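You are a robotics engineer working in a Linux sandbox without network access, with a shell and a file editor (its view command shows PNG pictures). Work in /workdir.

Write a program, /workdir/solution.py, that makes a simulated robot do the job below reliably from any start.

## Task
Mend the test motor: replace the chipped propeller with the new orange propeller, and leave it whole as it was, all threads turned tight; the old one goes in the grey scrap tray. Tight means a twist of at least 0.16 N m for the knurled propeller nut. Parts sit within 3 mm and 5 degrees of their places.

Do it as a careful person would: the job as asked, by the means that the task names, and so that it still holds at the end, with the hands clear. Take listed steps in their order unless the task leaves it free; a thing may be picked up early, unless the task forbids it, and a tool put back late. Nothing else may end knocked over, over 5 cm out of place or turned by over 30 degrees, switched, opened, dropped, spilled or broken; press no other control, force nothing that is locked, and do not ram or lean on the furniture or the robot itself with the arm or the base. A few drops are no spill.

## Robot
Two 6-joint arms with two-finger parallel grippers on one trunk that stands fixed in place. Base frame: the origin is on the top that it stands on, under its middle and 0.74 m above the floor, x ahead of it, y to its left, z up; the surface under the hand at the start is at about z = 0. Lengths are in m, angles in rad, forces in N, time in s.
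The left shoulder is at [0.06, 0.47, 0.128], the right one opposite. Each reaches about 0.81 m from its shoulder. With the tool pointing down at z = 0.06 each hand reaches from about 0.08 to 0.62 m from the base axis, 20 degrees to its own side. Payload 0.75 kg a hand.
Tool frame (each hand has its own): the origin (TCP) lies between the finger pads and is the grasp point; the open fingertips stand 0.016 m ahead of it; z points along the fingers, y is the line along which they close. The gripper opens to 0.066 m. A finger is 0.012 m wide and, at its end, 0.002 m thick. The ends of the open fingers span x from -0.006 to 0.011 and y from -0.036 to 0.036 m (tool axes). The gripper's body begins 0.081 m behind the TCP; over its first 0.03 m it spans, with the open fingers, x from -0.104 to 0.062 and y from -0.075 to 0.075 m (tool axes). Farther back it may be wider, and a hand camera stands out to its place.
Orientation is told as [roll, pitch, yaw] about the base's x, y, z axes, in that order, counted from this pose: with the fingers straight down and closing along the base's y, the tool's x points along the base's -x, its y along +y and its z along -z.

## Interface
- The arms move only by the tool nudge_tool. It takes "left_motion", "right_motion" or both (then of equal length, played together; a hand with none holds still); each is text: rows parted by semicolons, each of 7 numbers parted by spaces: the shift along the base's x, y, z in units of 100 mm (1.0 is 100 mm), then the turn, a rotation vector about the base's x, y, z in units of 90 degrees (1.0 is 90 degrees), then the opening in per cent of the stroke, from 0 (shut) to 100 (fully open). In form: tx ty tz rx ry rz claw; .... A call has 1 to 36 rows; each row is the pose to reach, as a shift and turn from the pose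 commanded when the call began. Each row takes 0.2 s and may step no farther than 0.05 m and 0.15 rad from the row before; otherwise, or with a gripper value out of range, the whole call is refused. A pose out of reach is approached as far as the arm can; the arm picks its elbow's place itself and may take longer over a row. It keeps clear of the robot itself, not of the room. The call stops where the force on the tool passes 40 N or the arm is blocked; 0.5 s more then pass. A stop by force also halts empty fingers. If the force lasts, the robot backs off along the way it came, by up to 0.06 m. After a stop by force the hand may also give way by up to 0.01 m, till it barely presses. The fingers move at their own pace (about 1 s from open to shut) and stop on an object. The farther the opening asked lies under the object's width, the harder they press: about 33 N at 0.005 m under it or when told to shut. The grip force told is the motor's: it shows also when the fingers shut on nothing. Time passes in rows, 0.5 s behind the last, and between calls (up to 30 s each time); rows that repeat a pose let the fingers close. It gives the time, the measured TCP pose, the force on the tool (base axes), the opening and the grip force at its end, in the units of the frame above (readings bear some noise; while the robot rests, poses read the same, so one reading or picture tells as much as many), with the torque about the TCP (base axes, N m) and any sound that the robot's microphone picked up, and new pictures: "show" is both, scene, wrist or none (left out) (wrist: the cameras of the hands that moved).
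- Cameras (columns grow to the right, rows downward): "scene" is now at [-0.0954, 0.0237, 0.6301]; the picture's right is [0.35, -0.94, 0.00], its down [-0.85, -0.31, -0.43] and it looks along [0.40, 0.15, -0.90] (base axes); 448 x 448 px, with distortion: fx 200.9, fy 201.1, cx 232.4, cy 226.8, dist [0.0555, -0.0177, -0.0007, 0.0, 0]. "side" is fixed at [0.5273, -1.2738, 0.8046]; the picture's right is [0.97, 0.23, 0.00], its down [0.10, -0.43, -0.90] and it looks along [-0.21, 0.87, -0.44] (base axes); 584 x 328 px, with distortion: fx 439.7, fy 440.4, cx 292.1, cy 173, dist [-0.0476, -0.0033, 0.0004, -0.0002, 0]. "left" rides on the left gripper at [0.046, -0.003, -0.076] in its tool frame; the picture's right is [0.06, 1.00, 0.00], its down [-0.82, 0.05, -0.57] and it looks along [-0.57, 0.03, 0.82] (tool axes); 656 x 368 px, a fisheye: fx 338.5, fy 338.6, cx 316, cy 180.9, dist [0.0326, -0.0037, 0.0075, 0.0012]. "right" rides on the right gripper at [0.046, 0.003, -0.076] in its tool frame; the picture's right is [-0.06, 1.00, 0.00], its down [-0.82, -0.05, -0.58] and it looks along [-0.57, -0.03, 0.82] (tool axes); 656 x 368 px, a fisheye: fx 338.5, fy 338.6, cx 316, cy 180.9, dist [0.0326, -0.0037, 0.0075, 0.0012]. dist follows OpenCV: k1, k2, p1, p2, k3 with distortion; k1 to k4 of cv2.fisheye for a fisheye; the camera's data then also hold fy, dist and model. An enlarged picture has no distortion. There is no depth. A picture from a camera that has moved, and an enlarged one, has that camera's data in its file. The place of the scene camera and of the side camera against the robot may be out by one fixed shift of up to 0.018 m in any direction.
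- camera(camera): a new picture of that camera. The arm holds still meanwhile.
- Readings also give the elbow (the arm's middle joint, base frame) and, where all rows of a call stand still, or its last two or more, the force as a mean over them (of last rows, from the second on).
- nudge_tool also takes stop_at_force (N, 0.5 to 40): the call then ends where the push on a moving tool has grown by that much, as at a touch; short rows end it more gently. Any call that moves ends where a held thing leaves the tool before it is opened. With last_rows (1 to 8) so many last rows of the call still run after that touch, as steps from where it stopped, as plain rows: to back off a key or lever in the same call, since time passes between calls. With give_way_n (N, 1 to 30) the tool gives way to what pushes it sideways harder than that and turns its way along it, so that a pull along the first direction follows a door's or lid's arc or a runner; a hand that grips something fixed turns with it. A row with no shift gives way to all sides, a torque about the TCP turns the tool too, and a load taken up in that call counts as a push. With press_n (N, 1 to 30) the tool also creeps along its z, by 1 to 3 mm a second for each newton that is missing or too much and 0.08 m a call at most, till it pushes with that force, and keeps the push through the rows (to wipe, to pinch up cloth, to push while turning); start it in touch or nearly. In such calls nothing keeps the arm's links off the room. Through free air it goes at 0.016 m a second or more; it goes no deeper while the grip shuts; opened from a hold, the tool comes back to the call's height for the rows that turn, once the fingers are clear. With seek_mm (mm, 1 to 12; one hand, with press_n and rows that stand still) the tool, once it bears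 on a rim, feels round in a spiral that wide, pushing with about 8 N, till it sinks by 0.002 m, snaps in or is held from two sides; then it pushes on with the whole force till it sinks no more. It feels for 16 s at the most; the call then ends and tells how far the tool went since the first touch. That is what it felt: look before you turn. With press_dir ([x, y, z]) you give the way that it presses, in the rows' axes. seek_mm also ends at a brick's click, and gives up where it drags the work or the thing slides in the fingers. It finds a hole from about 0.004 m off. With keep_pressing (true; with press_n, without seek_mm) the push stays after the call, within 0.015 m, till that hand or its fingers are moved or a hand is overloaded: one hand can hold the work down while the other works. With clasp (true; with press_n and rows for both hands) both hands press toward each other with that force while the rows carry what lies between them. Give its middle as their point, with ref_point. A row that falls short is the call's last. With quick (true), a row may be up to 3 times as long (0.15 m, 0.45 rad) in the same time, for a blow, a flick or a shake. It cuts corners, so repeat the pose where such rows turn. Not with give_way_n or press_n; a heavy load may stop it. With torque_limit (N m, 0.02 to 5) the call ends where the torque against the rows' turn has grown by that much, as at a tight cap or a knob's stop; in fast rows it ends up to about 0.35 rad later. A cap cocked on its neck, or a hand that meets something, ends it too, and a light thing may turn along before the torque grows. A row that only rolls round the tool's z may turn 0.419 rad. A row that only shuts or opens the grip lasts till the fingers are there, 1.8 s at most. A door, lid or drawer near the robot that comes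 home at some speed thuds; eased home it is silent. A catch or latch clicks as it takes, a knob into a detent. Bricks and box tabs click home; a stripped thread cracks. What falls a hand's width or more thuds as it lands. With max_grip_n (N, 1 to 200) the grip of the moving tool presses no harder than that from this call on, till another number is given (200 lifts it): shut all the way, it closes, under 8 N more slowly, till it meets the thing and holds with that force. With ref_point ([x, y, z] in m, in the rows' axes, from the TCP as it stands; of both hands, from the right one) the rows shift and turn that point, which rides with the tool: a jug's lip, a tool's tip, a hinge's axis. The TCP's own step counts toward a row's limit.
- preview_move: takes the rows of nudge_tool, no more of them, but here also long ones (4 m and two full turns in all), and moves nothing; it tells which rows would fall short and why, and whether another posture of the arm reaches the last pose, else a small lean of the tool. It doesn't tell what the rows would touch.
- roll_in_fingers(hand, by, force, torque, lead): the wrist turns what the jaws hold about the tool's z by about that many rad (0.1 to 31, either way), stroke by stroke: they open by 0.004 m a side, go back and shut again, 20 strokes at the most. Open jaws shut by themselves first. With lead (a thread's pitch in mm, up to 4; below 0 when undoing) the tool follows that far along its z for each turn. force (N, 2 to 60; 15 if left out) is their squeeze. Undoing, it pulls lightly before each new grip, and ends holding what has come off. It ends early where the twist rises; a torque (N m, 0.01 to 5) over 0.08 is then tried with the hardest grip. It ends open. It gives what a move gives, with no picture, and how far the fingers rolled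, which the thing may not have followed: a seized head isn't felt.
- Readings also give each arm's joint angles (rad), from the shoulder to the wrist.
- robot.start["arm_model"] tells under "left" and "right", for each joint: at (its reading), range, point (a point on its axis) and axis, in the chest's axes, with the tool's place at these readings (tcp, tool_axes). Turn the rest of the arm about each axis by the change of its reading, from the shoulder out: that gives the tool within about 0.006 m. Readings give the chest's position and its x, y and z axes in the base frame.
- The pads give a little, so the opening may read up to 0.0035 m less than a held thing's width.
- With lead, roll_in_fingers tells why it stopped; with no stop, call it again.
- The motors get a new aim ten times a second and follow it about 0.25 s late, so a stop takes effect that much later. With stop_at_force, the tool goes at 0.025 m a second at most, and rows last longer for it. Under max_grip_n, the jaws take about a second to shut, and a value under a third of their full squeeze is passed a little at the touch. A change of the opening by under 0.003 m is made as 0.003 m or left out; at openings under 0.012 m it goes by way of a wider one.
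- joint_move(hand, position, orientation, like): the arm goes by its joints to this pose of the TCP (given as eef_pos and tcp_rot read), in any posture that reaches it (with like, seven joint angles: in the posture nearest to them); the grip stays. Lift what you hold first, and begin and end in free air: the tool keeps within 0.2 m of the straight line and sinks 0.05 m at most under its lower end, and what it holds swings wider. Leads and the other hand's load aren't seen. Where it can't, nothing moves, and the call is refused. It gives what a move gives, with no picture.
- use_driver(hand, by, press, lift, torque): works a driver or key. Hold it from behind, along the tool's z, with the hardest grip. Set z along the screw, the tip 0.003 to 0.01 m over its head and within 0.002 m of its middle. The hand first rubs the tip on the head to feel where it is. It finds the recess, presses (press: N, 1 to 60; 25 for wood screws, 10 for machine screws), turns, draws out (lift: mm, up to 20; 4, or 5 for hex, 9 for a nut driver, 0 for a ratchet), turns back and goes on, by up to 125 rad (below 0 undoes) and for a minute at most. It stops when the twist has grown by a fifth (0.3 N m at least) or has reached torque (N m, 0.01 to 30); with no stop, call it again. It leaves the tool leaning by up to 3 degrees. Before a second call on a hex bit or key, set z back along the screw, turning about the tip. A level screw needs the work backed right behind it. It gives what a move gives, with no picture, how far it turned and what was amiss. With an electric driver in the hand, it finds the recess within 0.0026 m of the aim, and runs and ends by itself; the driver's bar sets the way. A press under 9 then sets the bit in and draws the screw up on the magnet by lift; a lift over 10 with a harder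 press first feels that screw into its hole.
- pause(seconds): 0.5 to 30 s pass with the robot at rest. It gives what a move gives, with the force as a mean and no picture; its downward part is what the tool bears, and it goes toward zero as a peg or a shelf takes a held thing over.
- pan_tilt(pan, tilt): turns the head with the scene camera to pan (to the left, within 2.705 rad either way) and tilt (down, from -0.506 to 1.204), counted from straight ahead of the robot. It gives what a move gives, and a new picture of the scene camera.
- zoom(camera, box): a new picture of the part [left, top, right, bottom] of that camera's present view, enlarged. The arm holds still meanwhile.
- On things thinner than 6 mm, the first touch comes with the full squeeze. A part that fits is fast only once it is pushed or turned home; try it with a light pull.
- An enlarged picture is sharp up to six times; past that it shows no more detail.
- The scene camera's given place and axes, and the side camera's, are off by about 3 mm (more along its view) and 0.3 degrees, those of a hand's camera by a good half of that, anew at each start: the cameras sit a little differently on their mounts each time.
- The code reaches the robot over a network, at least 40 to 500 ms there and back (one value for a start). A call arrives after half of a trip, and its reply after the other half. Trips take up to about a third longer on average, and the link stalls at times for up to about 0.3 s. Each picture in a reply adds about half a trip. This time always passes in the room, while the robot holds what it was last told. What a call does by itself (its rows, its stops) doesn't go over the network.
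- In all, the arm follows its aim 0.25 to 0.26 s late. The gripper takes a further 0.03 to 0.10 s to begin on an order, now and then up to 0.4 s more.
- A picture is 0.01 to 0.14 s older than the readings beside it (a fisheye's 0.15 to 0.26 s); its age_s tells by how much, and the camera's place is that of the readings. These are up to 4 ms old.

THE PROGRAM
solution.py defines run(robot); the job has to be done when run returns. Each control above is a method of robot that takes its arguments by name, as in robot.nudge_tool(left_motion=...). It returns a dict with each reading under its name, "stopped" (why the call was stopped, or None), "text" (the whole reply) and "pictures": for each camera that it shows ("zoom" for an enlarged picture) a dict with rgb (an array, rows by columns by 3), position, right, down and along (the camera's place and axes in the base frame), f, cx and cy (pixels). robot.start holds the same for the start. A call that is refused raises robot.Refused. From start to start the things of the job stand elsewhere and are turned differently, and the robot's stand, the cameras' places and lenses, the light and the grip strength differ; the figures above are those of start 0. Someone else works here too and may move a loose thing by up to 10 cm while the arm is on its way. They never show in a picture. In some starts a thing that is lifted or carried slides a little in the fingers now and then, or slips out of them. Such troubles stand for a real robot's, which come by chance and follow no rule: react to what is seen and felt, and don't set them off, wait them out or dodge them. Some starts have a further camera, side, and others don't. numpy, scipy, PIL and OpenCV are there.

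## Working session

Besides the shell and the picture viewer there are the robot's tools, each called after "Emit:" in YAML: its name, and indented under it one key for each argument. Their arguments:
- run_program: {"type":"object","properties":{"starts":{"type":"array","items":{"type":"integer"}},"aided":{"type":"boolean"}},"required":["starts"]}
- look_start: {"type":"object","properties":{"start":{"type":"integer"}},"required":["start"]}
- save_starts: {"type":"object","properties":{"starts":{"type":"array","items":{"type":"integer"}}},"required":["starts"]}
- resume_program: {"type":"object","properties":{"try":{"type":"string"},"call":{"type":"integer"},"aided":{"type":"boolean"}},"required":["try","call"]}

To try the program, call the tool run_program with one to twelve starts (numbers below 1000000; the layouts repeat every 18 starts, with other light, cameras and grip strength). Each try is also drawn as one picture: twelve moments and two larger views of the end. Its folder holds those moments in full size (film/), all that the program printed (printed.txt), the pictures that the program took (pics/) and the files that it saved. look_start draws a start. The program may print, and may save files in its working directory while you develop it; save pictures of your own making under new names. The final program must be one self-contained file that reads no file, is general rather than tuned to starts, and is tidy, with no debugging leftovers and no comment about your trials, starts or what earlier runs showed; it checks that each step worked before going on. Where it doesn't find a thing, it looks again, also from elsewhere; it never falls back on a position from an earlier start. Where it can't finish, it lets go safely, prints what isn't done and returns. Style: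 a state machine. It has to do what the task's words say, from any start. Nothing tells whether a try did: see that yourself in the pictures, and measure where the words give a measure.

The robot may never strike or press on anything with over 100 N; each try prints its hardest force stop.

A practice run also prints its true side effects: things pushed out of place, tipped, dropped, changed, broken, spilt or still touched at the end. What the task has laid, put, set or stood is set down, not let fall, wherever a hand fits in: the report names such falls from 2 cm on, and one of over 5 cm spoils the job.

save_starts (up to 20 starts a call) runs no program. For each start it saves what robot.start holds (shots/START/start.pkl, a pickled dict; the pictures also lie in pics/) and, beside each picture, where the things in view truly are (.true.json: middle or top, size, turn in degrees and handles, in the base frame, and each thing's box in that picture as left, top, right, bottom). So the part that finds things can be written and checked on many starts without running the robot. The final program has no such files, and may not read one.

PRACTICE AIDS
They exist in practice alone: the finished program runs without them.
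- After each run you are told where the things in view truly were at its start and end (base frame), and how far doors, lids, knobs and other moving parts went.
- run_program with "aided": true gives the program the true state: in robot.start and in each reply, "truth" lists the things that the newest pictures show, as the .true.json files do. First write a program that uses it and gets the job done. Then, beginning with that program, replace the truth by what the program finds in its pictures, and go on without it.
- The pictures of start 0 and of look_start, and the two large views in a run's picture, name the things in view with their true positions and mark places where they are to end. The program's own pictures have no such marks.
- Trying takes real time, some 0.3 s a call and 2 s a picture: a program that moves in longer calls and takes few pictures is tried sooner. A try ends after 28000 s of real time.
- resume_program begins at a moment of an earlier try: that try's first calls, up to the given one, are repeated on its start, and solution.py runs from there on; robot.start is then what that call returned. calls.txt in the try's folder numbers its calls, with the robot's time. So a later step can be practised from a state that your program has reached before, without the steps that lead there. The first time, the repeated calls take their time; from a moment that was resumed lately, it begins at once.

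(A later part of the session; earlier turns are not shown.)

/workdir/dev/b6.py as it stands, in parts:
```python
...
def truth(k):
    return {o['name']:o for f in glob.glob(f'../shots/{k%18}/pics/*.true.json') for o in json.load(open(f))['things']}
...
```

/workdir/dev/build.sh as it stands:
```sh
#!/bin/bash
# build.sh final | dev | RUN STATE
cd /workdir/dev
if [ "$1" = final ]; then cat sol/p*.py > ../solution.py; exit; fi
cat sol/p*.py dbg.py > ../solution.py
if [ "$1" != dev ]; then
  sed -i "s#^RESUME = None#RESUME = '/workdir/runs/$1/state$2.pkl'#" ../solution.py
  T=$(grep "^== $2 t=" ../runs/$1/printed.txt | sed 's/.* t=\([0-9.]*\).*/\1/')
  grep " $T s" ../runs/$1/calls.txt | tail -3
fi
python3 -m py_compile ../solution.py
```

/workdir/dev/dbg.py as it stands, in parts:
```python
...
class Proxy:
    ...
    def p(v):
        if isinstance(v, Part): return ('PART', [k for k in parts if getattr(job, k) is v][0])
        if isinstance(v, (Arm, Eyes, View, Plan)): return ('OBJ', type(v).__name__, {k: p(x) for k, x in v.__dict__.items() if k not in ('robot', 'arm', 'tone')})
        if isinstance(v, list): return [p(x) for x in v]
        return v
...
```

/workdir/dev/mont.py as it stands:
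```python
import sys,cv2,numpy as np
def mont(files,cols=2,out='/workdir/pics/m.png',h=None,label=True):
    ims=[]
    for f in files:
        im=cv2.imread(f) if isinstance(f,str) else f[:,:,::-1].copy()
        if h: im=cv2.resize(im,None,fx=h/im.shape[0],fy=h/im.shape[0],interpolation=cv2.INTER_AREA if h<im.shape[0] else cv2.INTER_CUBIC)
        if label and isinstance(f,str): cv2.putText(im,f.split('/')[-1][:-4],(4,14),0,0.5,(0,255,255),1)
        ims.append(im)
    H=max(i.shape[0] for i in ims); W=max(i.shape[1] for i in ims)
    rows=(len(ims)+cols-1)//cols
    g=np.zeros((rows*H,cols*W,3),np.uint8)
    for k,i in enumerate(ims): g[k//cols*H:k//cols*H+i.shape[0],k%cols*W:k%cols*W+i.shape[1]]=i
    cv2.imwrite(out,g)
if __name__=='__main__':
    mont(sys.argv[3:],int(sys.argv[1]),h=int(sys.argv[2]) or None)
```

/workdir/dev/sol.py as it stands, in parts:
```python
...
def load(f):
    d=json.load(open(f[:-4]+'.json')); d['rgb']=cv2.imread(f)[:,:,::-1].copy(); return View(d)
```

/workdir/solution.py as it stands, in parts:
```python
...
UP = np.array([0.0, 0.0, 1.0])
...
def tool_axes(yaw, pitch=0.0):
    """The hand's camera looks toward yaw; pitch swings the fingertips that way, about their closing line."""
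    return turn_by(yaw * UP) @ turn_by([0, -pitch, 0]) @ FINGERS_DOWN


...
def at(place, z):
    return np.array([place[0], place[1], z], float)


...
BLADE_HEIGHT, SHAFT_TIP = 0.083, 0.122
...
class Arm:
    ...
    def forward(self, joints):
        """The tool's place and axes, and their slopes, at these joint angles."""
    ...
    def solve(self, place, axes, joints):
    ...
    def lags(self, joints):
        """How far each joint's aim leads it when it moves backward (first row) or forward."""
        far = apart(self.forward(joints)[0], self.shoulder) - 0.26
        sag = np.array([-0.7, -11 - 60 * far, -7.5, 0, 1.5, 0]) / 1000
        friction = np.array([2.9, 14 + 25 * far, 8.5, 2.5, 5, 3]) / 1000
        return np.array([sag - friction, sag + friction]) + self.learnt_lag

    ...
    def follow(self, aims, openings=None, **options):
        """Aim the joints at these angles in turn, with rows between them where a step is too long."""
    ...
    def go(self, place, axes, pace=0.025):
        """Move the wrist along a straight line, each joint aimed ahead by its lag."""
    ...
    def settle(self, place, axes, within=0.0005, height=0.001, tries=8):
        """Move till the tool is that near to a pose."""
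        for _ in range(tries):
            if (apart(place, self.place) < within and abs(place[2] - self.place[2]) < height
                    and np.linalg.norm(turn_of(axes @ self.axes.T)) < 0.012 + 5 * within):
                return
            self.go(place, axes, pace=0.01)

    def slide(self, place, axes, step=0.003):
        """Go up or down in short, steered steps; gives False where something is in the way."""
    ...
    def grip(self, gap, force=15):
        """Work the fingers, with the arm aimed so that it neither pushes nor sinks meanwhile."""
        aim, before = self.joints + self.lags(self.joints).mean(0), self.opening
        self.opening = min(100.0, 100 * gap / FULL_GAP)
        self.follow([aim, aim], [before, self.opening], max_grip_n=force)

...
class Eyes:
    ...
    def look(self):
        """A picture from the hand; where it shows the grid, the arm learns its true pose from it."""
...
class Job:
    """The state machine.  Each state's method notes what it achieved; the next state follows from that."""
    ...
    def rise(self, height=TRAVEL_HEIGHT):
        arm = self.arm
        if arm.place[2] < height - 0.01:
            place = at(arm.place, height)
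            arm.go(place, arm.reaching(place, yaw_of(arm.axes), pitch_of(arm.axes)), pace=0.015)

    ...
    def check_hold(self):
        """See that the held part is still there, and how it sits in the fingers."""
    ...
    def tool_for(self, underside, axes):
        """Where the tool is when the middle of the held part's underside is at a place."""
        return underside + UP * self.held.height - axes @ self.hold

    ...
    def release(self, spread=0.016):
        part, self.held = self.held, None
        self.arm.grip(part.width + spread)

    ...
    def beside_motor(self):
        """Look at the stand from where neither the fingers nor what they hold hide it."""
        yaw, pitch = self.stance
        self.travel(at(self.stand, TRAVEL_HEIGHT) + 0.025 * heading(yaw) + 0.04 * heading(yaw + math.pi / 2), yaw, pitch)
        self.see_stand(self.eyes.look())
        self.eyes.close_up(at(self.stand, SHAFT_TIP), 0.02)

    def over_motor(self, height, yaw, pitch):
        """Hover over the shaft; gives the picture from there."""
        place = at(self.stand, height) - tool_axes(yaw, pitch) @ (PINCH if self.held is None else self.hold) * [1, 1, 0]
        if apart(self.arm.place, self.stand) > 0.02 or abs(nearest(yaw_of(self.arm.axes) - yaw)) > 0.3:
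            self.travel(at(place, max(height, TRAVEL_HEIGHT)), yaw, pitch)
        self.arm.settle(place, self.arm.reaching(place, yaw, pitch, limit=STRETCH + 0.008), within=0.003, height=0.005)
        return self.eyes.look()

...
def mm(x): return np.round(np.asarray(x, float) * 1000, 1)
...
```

```bash
cd /workdir/runs/; grep SOUND 03[3-6]*/printed.txt;  sed -n '/^== 12 /,/^== 18 /p' 036_start1/printed.txt | cut -c1-125 | head -150; grep plate 036_start1/printed.txt | tr '\n' ' '
```

```text
033_start0/printed.txt:      SOUND 33.5 heard: pop
034_start0/printed.txt:      SOUND 33.2 heard: pop
034_start1/printed.txt:      SOUND 26.7 heard: pop
035_start0/printed.txt:      SOUND 37.4 heard: pop
035_start1/printed.txt:      SOUND 27.4 heard: pop
036_start0/printed.txt:      SOUND 41.1 heard: pop
036_start1/printed.txt:      SOUND 33.3 heard: pop
== 12 t=321.0 PUT_ON new propeller [motorsta [273. 125.  61.] -113 0] [orangpro [361. 306. 171.] -30 0] [whitecon [435. 136. 
    creep [-0.3 -0.5 -0.1]
    look 325.9 True [17.5 -9.7 -0.6] [-0.1 -1.7  3.1] tcp [262.1 157.4 181.3]
    plate [289.4 120.7] 66.3 0.3
    settle 328.6 [-0.4 -0.5  0.2]
    creep [ 0.1  0.  -0.8]
    look 329.7 True [17.  -9.4 -0.4] [-0.1 -1.7  3. ] tcp [290.6 124.3 153.2]
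    find new propeller [288.3 121.7 145.6] d [-1.1  0.2  0.4] 0.98
    hold [3.3 1.1 7.6]
    settle 333.3 [0.1 0.4 0.4]
    slide 336.5 True [-0.4  0.1  0.7] z 135.9 F [ 0.3 -1.5  3.8]
    slide 352.0 False [-0.   0.3 -0.8] z 97.4 F [ 3.9 -5.9 11.5]
    grip 353.2 41.0 41.1 tcp [291.9 123.1  97.3] F [ 0.8 -1.5  0. ]
== 13 t=355.0 PICK_UP washer [motorsta [273. 125.  61.] -113 0] [orangpro [273. 126.  83.] 66 0] [whitecon [435. 136.  24.] -
    creep [-0.2  0.7 -0.7]
    look 361.0 True [17.6 -7.5  0.3] [ 0.  -1.6  2.9] tcp [270.9 283.1 118.3]
    find washer [282.2 272.8   8. ] d [-0.2  0.1  0. ] 0.96
    creep [-0.1  0.  -0.9]
    look 364.2 True [17.4 -7.   0.2] [-0.1 -1.5  2.6] tcp [284.9 271.9  37.5]
    find washer [282.9 272.8   8. ] d [ 0.8  0.1 -0. ] 0.94
    settle 364.2 [ 0.7 -0.6  0. ]
    slide 366.3 True [-0.2  0.3  0.8] z 21.1 F [ 1.3 -0.8  4.8]
    settle 367.0 [-0.3 -0.2 -0.3]
    grip 368.8 0.0 22.1 tcp [286.1 271.5  20.2] F [-2.1  0.7 -0.3]
== 14 t=371.6 PUT_ON washer [motorsta [273. 125.  61.] -113 0] [orangpro [273. 126.  83.] 66 0] [whitecon [435. 136.  24.] -7
    look 376.4 True [17.2 -9.8 -0.3] [-0.1 -1.7  3.1] tcp [262.6 157.4 185.5]
    plate [289.5 120.7] 66.4 0.33
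    settle 379.4 [ 0.7 -1.3  1.1]
    creep [ 0.2 -0.3 -0.9]
    look 380.4 True [17.1 -9.3 -0.5] [-0.1 -1.6  3. ] tcp [290.2 125.3 152. ]
    find washer [287.9 122.6 140.4] d [-1.   0.5  0.5] 0.76
    hold [ 3.3  1.1 11.7]
    settle 384.0 [-0.1  0.   0.3]
    slide 387.1 True [-0.3 -0.5  0. ] z 136.6 F [ 0.7 -2.   3.3]
    slide 392.6 True [ 0.2  0.5 -0.6] z 109.2 F [ 2.4 -2.7  8.7]
    grip 393.7 39.0 39.0 tcp [291.7 122.8 109.3] F [-0.5  0.2 -1.7]
== 15 t=395.5 PICK_UP nut [motorsta [273. 125.  61.] -113 0] [orangpro [273. 126.  83.] 66 0] [whitecon [435. 136.  24.] -73 
    grip 396.7 48.0 48.1 tcp [291.1 124.6 186. ] F [ 2.7 -3.3  0.9]
    creep [-0.1  0.1 -1. ]
    look 406.5 True [17.3 -5.1  0.7] [ 0.6 -1.5  3.1] tcp [505.1 331.5 121.3]
    find nut [494.5 315.4  14. ] d [-0.7  0.2  0. ] 0.98
    creep [ 0.   0.1 -0.5]
    look 409.7 True [17.1 -5.3 -0. ] [ 0.5 -1.4  2.9] tcp [491.9 312.7  44.4]
    find nut [494.4 315.3  14. ] d [-0.1 -0.1 -0. ] 0.99
    settle 409.7 [0.4 0.4 0. ]
    slide 412.6 True [-0.3  0.1  0.7] z 21.2 F [ 1.  -1.4  2.8]
    settle 413.4 [-0.3  0.3 -0.4]
    grip 415.4 0.0 25.2 tcp [492.3 312.2  20.7] F [ 0.   0.8 -0.1]
== 16 t=418.1 PUT_ON nut [motorsta [273. 125.  61.] -113 0] [orangpro [273. 126.  83.] 66 0] [whitecon [435. 136.  24.] -73 0
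    creep [ 0.3 -0.7  0.5]
    look 426.8 True [17.4 -9.5 -0.2] [-0.1 -1.6  3.1] tcp [264.6 154.4 184.9]
    plate [289.5 120.5] 66.6 0.33
    settle 429.8 [ 0.3 -0.4  0.1]
    creep [ 0.   0.  -1.1]
    look 430.8 True [17.2 -9.5 -0.3] [-0.1 -1.6  3. ] tcp [290.5 124.2 153.4]
    find nut [287.6 120.4 146.6] d [-1.4 -0.5 -0.1] 0.75
    hold [4.7 1.1 6.8]
    settle 436.9 [ 0.1 -0.2  1.1]
    slide 440.1 True [-0.4 -0.2 -0.4] z 138.2 F [ 1.3 -1.3  4.2]
    slide 447.9 True [ 0.1  0.1 -0.7] z 126.5 F [-0.6 -0.4 13.4]
    grip 449.1 42.0 42.1 tcp [292.6 123.8 125.9] F [ 1.6 -1.4 -1.2]
== 17 t=449.1 SCREW_ON nut [motorsta [273. 125.  61.] -113 0] [orangpro [273. 126.  83.] 66 0] [whitecon [435. 136.  24.] -73
    settle 453.8 [-0.3  0.9  1.9]
    creep [-0.1  0.1 -0.5]
    look 454.8 True [17.5 -9.  -1. ] [-0.1 -1.6  3.1] tcp [289.2 123.  146.9]
    slide 458.3 True [ 0.2  0.1 -0.3] z 125.3 F [ 1.3 -2.5  3. ]
    look 459.3 True [17.7 -8.9 -0.4] [-0.2 -1.6  3. ] tcp [289.4 120.6 125.6]
    find nut [289.5 120.7 119.4] d [-0.   0.3  0.4] 0.79
    settle 460.6 [0.3 0.1 1.2]
    grip 462.8 0.0 24.7 tcp [290.4 121.1 122.1] F [ 0.1  1.7 -0.2]
    roll 466.1 -2.85 -2.833 T 0.07 tcp [290.  121.2 121.3] F [-1.7  2.3  0.2] 24.7
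    grip 467.3 36.0 35.6 tcp [290.1 121.1 121.4] F [-1.2  1.8 -2.4]
    roll 470.7 2.85 2.84 T 0.04 tcp [290.7 120.9 121.5] F [ 2.8 -2.2  0.7] 35.6
    find nut [288.9 120.8 118.6] d [-0.6  0.1  0.3] 0.7
    settle 475.0 [-0.7  0.1  1.4]
    grip 477.0 0.0 25.2 tcp [290.4 121.  121. ] F [ 1.4 -1.6 -0.6]
    roll 482.9 -2.85 -2.842 T 0.01 tcp [290.3 121.  120.2] F [ 1.7 -1.7  0.8] 25.2
    grip 484.0 36.0 36.1 tcp [290.4 121.1 120.3] F [ 0.9 -1.3 -0.5]
    roll 487.4 2.85 2.836 T 0.0 tcp [290.5 120.6 120.4] F [ 1.1 -2.  -0.5] 36.1
    find nut [289.9 118.3 120.8] d [ 1.  -2.4  3.3] 0.69
    settle 491.7 [-0.3 -0.7 -0.1]
    grip 493.3 0.0 25.2 tcp [290.7 120.1 124.7] F [-2.7  3.  -0.2]
    roll 497.8 -2.85 -2.835 T 0.01 tcp [290.5 120.6 123.9] F [ 0.5  0.2 -0.4] 25.0
    grip 499.0 36.0 35.9 tcp [290.6 120.6 123.9] F [ 3.6 -3.4  0.8]
    roll 502.4 2.85 2.84 T 0.01 tcp [290.9 120.1 124. ] F [ 0.1  0.8 -1. ] 35.9
    find nut [290.2 118.1 120.3] d [ 0.3 -0.2  1.3] 0.68
    settle 505.1 [-0.1 -0.7  0.1]
    grip 506.7 0.0 24.7 tcp [290.7 119.  124.3] F [-2.   1.9  0.1]
    roll 511.3 -2.85 -2.829 T 0.07 tcp [291.4 120.1 123.6] F [ 2.6 -2.  -0.9] 24.7
    grip 512.5 36.0 35.6 tcp [291.4 120.1 123.6] F [ 1.7 -3.  -0.3]
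    roll 515.9 2.85 2.838 T 0.03 tcp [291.7 119.9 123.8] F [ 0.6 -1.6 -0.9] 35.6
    find nut [288.8 120.5 115.2] d [-1.4  2.4 -3.8] 0.67
    settle 517.8 [0.1 0.2 1.1]
    grip 519.4 0.0 25.2 tcp [290.2 121.1 118.3] F [ 2.4 -2.7 -0.1]
    roll 523.6 -2.85 -2.839 T 0.03 tcp [290.  121.  117.6] F [0.  1.2 0.3] 25.2
    grip 524.8 36.0 36.1 tcp [290.1 120.9 117.7] F [ 0.4 -0.8 -0.5]
    roll 528.1 2.85 2.84 T 0.06 tcp [289.7 120.7 117.8] F [ 1.6 -0.8  0.1] 36.1
    find nut [288.9 120.7 113.8] d [ 0.1  0.3 -0.3] 0.72
    settle 530.9 [ 0.5  0.2 -0.1]
    grip 532.7 0.0 25.2 tcp [289.9 121.1 117.7] F [ 3.8 -4.7  2. ]
    roll 536.8 -2.85 -2.833 T 0.07 tcp [289.8 121.  117.2] F [ 3.2 -1.   0.9] 25.2
    grip 538.0 36.0 36.4 tcp [289.4 120.8 117.5] F [ 3.3 -3.   0. ]
    roll 541.4 2.85 2.843 T 0.01 tcp [289.4 120.8 117.7] F [ 2.1 -1.5  0. ] 36.4
    find nut [288.8 120.8 112.8] d [-0.1  0.1  0.1] 0.73
    settle 544.1 [ 0.   0.5 -0.8]
    grip 545.5 0.0 24.2 tcp [290.1 120.8 117.8] F [ 2.  -3.   0.2]
      STOP 554.7 nudge_tool stopped in row 33 (left hand): the torque grew by the amount asked; the commanded pose is now the
    roll 554.7 -2.85 -2.121 T -0.23 tcp [290.1 120.6 117. ] F [-0.6  1.3  1.1] 24.2
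    grip 556.6 36.0 36.1 tcp [290.1 120.8 116.9] F [ 4.6 -4.9  1.9]
    roll 560.0 2.85 2.843 T 0.04 tcp [289.8 121.  116.5] F [ 1.7 -1.2 -0.5] 36.1
    find nut [288.6 120.9 111.8] d [-0.2  0.1  0. ] 0.74
    settle 563.6 [ 0.4 -0.  -0.2]
    roll 564.4 2.74 2.746 T 0.01 tcp [289.4 120.3 116.3] F [ 1.8 -4.8  0.9] 36.1
    roll 565.1 2.69 2.691 T 0.06 tcp [289.6 120.3 116.3] F [-1.2  1.2 -2.1] 36.1
    roll 565.9 2.64 2.641 T 0.05 tcp [289.7 120.3 116.4] F [-0.3  1.2 -2.8] 36.1
    grip 567.0 0.0 24.2 tcp [289.9 120.5 116.5] F [ 1.5 -2.1 -0.1]
    roll 567.8 2.59 2.613 T 0.18 tcp [289.9 120.5 116.5] F [ 2.2 -1.9  0.4] 24.2
    roll 568.6 2.54 2.558 T 0.24 tcp [289.9 120.6 116.5] F [ 4.  -6.9  3.6] 24.2
    roll 569.4 2.49 2.517 T 0.28 tcp [289.9 120.6 116.5] F [ 4.1 -6.5  3.8] 24.2
    grip 570.5 36.0 36.4 tcp [289.9 120.8 116.4] F [ 3.3 -6.   1.2]
== 18 t=572.2 PICK_UP spinner [motorsta [272. 125.  61.] -114 0] [orangpro [272. 126.  83.] 66 0] [whitecon [435. 136.  24.] 
    plate [278.7 128. ] 66.7 0.52     plate [288.8 120.1] 66.9 0.53     plate [289.8 120.6] 66.6 0.51     plate [289.7 120.9] 66.4 0.37     plate [289.6 120.9] 66.4 0.4     plate [289.5 120.9] 66.3 0.37     plate [289.5 120.9] 66.3 0.4     plate [289.4 120.9] 66.3 0.37     plate [289.4 120.7] 66.3 0.3     plate [289.5 120.7] 66.4 0.33     plate [289.5 120.5] 66.6 0.33     plate [288.7 120.5] 66.4 0.23 
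```

```bash
cd /workdir/runs/; python3 - <<'E'
import glob,json,numpy as np,os
fs=[]
for r in ('036_start0','036_start1'):
    for f in sorted(glob.glob(r+'/pics/*_zoom.json')):
        d=json.load(open(f)); p=d['position']
        if 0.25<p[2]<0.28: fs.append(f[:-5]+'.png')
print(fs)
l=sorted(glob.glob('036_start0/pics/*_left.png'))[-4]
os.system('python3 /workdir/dev/mont.py 6 260 '+' '.join(fs+[l]))
E
```

```text
['036_start0/pics/017_zoom.png', '036_start0/pics/065_zoom.png', '036_start0/pics/166_zoom.png', '036_start0/pics/207_zoom.png', '036_start0/pics/254_zoom.png', '036_start1/pics/015_zoom.png', '036_start1/pics/065_zoom.png', '036_start1/pics/157_zoom.png', '036_start1/pics/199_zoom.png', '036_start1/pics/241_zoom.png', '036_start1/pics/305_zoom.png', '036_start1/pics/360_zoom.png', '036_start1/pics/406_zoom.png', '036_start1/pics/548_zoom.png']
```

View /workdir/pics/m.png

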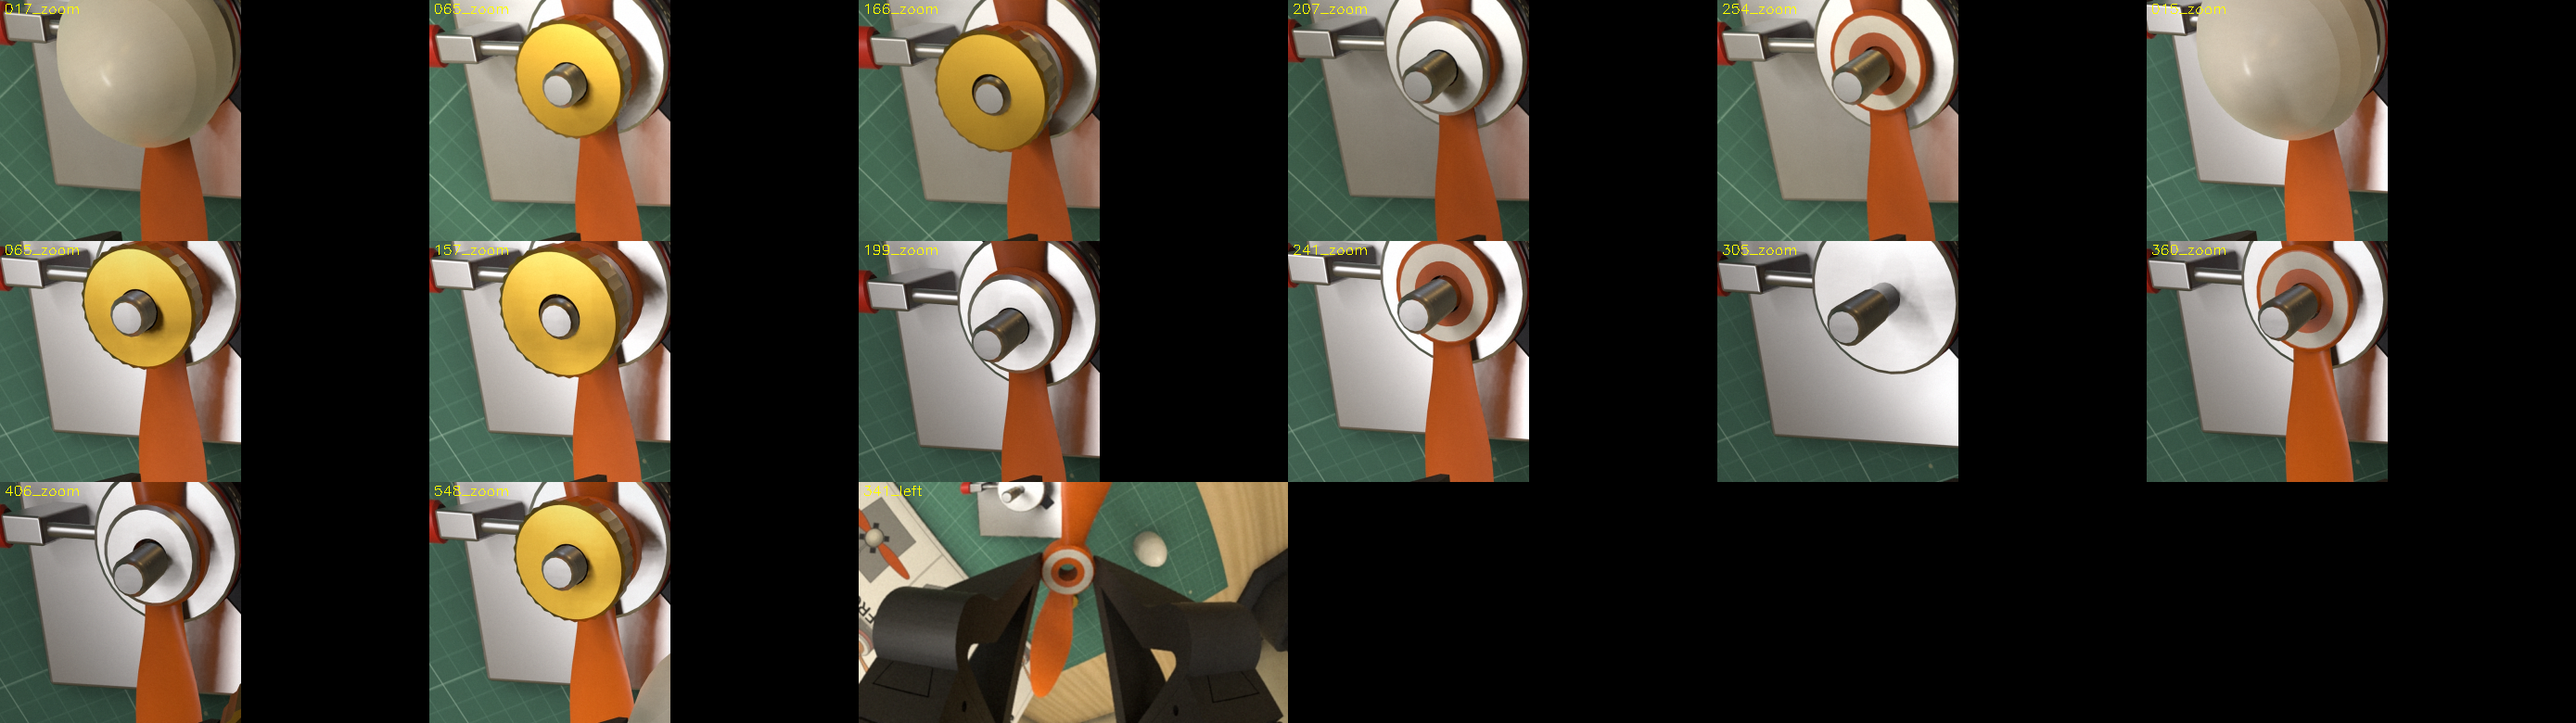

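```bash
cd /workdir/dev; sed -n '/^== 11 /,/^== 13 /p' ../runs/036_start0/printed.txt | cut -c1-150; ./build.sh 036_start1 19; cat >> ../solution.py <<'E'

def put_on(self, part):
    arm = self.arm
    self.beside_motor()
    yaw = self.stance[0]
    axes = tool_axes(yaw, self.hold_pitch)
    self.over_motor(self.tool_for(UP * (SHAFT_TIP + 0.012), axes)[2], yaw, self.hold_pitch)
    self.check_hold(); aim = self.stand
    arm.settle(self.tool_for(at(aim, SHAFT_TIP + 0.004), axes), axes, within=0.0004, height=0.002)
    arm.slide(self.tool_for(at(aim, SHAFT_TIP - 0.005), axes), axes, step=0.0025)
    arm.slide(self.tool_for(at(aim, part.seat), axes), axes, step=0.004)
    arm.grip(0, 200)
    for k in range(12):
        p, a, J = arm.forward(arm.aim)
        lag = arm.lags(arm.joints)
        if k == 0: arm.go(arm.place - 0.002 * UP, axes)
        else: arm.follow([arm.solve(p - 0.0015 * UP, a, arm.aim)])
        print(k, mm(arm.place), arm.force, mm(arm.width), [mm(o['centre']) for n, o in self.robot.truth.items() if 'spinner' in n])
        if arm.force[2] > 33: break
    arm.grip(0, 200); self.eyes.look()
    self.release(); self.eyes.look()
    print([mm(o['centre']) for n, o in self.robot.truth.items() if 'spinner' in n])
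    arm.grip(0, 15)
    self.release()
    self.on_motor.append(part); self.rise()
Job.put_on = put_on
E
```

```text
== 11 t=383.2 PICK_UP new propeller [motorsta [324.  84.  61.] -130 0] [orangpro [293. 359.   6.] -160 0] [whitecon [254. 229.  24.] 166 0] [chipppro 
    grip 384.6 47.0 47.1 tcp [ 240.6 -112.8  189.7] F [  2.9 -15.7   4.4]
    creep [-0.2  0.3 -0.9]
    look 394.4 True [15.8 -3.6  1. ] [-2.6  2.8  4.8] tcp [320.  351.9 121.1]
    find new propeller [309.7 354.2  12. ] d [-1.1  0.2  0. ] 0.98
    blades 20.8 0.55
    creep [-0.4  0.  -0.8]
    look 398.3 True [15.9 -0.9  1.1] [-1.8  2.4  5.8] tcp [307.5 357.7  42.1]
    find new propeller [310.1 353.9  12. ] d [ 0.4 -0.4  0. ] 0.99
    settle 401.3 [ 0.4 -0.7  0.2]
    slide 403.2 True [ 0.6 -0.8 -0.5] z 22.9 F [ 0.2 -0.6  5.7]
    settle 406.1 [ 0.1 -0.3  0.2]
    grip 408.3 0.0 24.1 tcp [307.8 352.5  20.4] F [ 1.2 -0.8  0.7]
== 12 t=411.3 PUT_ON new propeller [motorsta [324.  84.  61.] -130 0] [orangpro [289. 353. 170.] -161 1] [whitecon [254. 229.  24.] 166 0] [chipppro [
    look 420.9 True [15.8 -0.   0.2] [-0.7  3.4  3.6] tcp [327.7 125.3 185.5]
    plate [356.   67.4] 50.5 0.23
    plate [360.3  63.9] 50.7 0.29
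PUT_ON (new propeller): the stand does not show where it was
== 13 t=420.9 PUT_ON new propeller [motorsta [324.  84.  61.] -130 0] [orangpro [309. 129. 171.] 41 1] [whitecon [254. 229.  24.] 166 0] [chipppro [ 2
496 594.8 s nudge_tool
```

Emit:
resume_program:
  try: "036_start1"
  call: 496
  aided: true

```text
start 1: the program crashed; ended at 643 s after 58 calls; force stops 0; side effects: ms cone is still touched; picture: runs/037_start1/film.png
truly, at the start (base frame, m): motor test stand middle [0.273, 0.125, 0.061], turned -114.0 degrees; orange propeller middle [0.361, 0.307, 0.006], turned -30.0 degrees; white spinner cone middle [0.273, 0.125, 0.115], turned -114.0 degrees; chipped propeller middle [0.277, 0.134, 0.083], turned -114.0 degrees; scrap top [0.241, -0.099, 0.004], turned -62.0 degrees; red plug middle [0.378, -0.493, 0.006], turned -90.0 degrees; white plug middle [0.374, -0.447, 0.006], turned -90.0 degrees; white plug middle [0.374, -0.343, 0.006], turned -90.0 degrees; purple hard-case pack middle [0.472, -0.625, 0.028], turned -90.0 degrees; white lead middle [0.279, -0.395, 0.002]; yellow plug middle [0.355, -0.29, 0.006], turned -90.0 degrees; yellow supply lead middle [0.316, -0.251, 0.003]
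truly, at the end (base frame, m): motor test stand middle [0.272, 0.125, 0.061], turned -114.0 degrees; orange propeller middle [0.272, 0.125, 0.083], turned 66.0 degrees; thick washer middle [0.272, 0.125, 0.093], turned -114.0 degrees; knurled propeller nut middle [0.272, 0.125, 0.104], turned -47.0 degrees; white spinner cone middle [0.272, 0.125, 0.115], turned -113.0 degrees; chipped propeller middle [0.252, -0.097, 0.01], turned -152.0 degrees; scrap top [0.241, -0.099, 0.004], turned -62.0 degrees; red plug middle [0.378, -0.493, 0.006], turned -90.0 degrees; white plug middle [0.374, -0.447, 0.006], turned -90.0 degrees; white plug middle [0.374, -0.343, 0.006], turned -90.0 degrees; white lead middle [0.279, -0.395, 0.002]; purple hard-case pack middle [0.472, -0.625, 0.028], turned -90.0 degrees; grey scrap tray middle [0.241, -0.099, 0.011], turned -62.0 degrees; yellow plug middle [0.355, -0.29, 0.006], turned -90.0 degrees; yellow supply lead middle [0.316, -0.251, 0.003]; leaflet middle [0.621, 0.043, 0.133], turned -93.0 degrees
  0.1 -0.2]
    creep [ 0.   0.2 -0.5]
    look 601.8 True [16.9 -9.4 -0.5] [-0.1 -1.7  3. ] tcp [288.8 123.  154.2]
    look 601.8 True [17.2 -9.3 -0.3] [-0.1 -1.7  3. ] tcp [289.1 123.1 154.4]
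    find spinner [287.  120.7 180.9] d [-0.6  0.3 -0.3] 0.89
    hold [  2.9   0.9 -26.5]
    settle 604.9 [ 0.2 -0.   0.9]
    slide 607.3 True [-0.6 -0.5  0.6] z 137.9 F [ 1.6 -2.7  3.7]
    slide 625.4 True [-0.1  0.5 -0.6] z 113.1 F [ 3.2 -3.7 15. ]
    grip 626.4 0.0 37.7 tcp [290.8 122.7 113.3] F [-0.3  2.2  0.9]
0 [290.9 122.7 113.3] [-4.1  8.7  1.1] 37.7 [array([272., 125., 116.])]
1 [290.9 122.6 113.3] [-4.3  8.5  2.9] 37.7 [array([272., 125., 116.])]
2 [291.  122.6 113.3] [-3.2  5.8  6.4] 37.7 [array([272., 125., 116.])]
3 [291.  122.5 113.2] [-2.1  4.1 12. ] 37.7 [array([272., 125., 116.])]
4 [291.  122.5 113.2] [-1.8  6.  14.2] 37.7 [array([272., 125., 116.])]
5 [291.1 122.4 113.1] [-2.2  5.6 19.8] 37.7 [array([272., 125., 115.])]
6 [291.1 122.4 113. ] [-2.9  6.  22.1] 37.7 [array([272., 125., 115.])]
      SOUND 632.5 heard: snap
7 [290.9 122.7 112.3] [-3.4  7.2 19.6] 37.7 [array([272., 125., 115.])]
8 [290.9 122.9 112.1] [-5.3  7.5 25.4] 37.7 [array([272., 125., 115.])]
9 [290.9 122.8 112. ] [-5.5  8.2 27.6] 37.7 [array([272., 125., 115.])]
10 [290.9 122.8 111.1] [-5.5  8.2 28.2] 38.0 [array([272., 125., 115.])]
11 [290.7 122.5 110.1] [-4.5  7.7 28.7] 38.0 [array([272., 125., 115.])]
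    grip 636.6 0.0 37.7 tcp [290.7 122.6 110. ] F [ 3.7 -3.6  5.2]
    look 637.7 True [17.2 -9.3 -0.9] [-0.1 -1.6  2.9] tcp [290.7 122.6 109.4]
    grip 639.3 55.0 54.9 tcp [290.2 122.  109.5] F [ 2.5 -4.   2. ]
    look 640.3 True [17.1 -9.  -0.5] [-0.2 -1.6  2.9] tcp [290.1 122.4 109.8]
[array([272., 125., 115.])]
    grip 642.6 0.0 38.2 tcp [290.2 122.1 109.7] F [-0.3  1.5  0.4]
Traceback (most recent call last):
  File "solution.py", line 1445, in run
    job.work()
    ~~~~~~~~^^
  File "solution.py", line 940, in work
    getattr(self, state.name.lower())(part)
    ~~~~~~~~~~~~~~~~~~~~~~~~~~~~~~~~~^^^^^^
  File "solution.py", line 1491, in put_on
    self.release()
    ~~~~~~~~~~~~^^
  File "solution.py", line 1088, in release
    self.arm.grip(part.width + spread)
                  ^^^^^^^^^^
AttributeError: 'NoneType' object has no attribute 'width'
```

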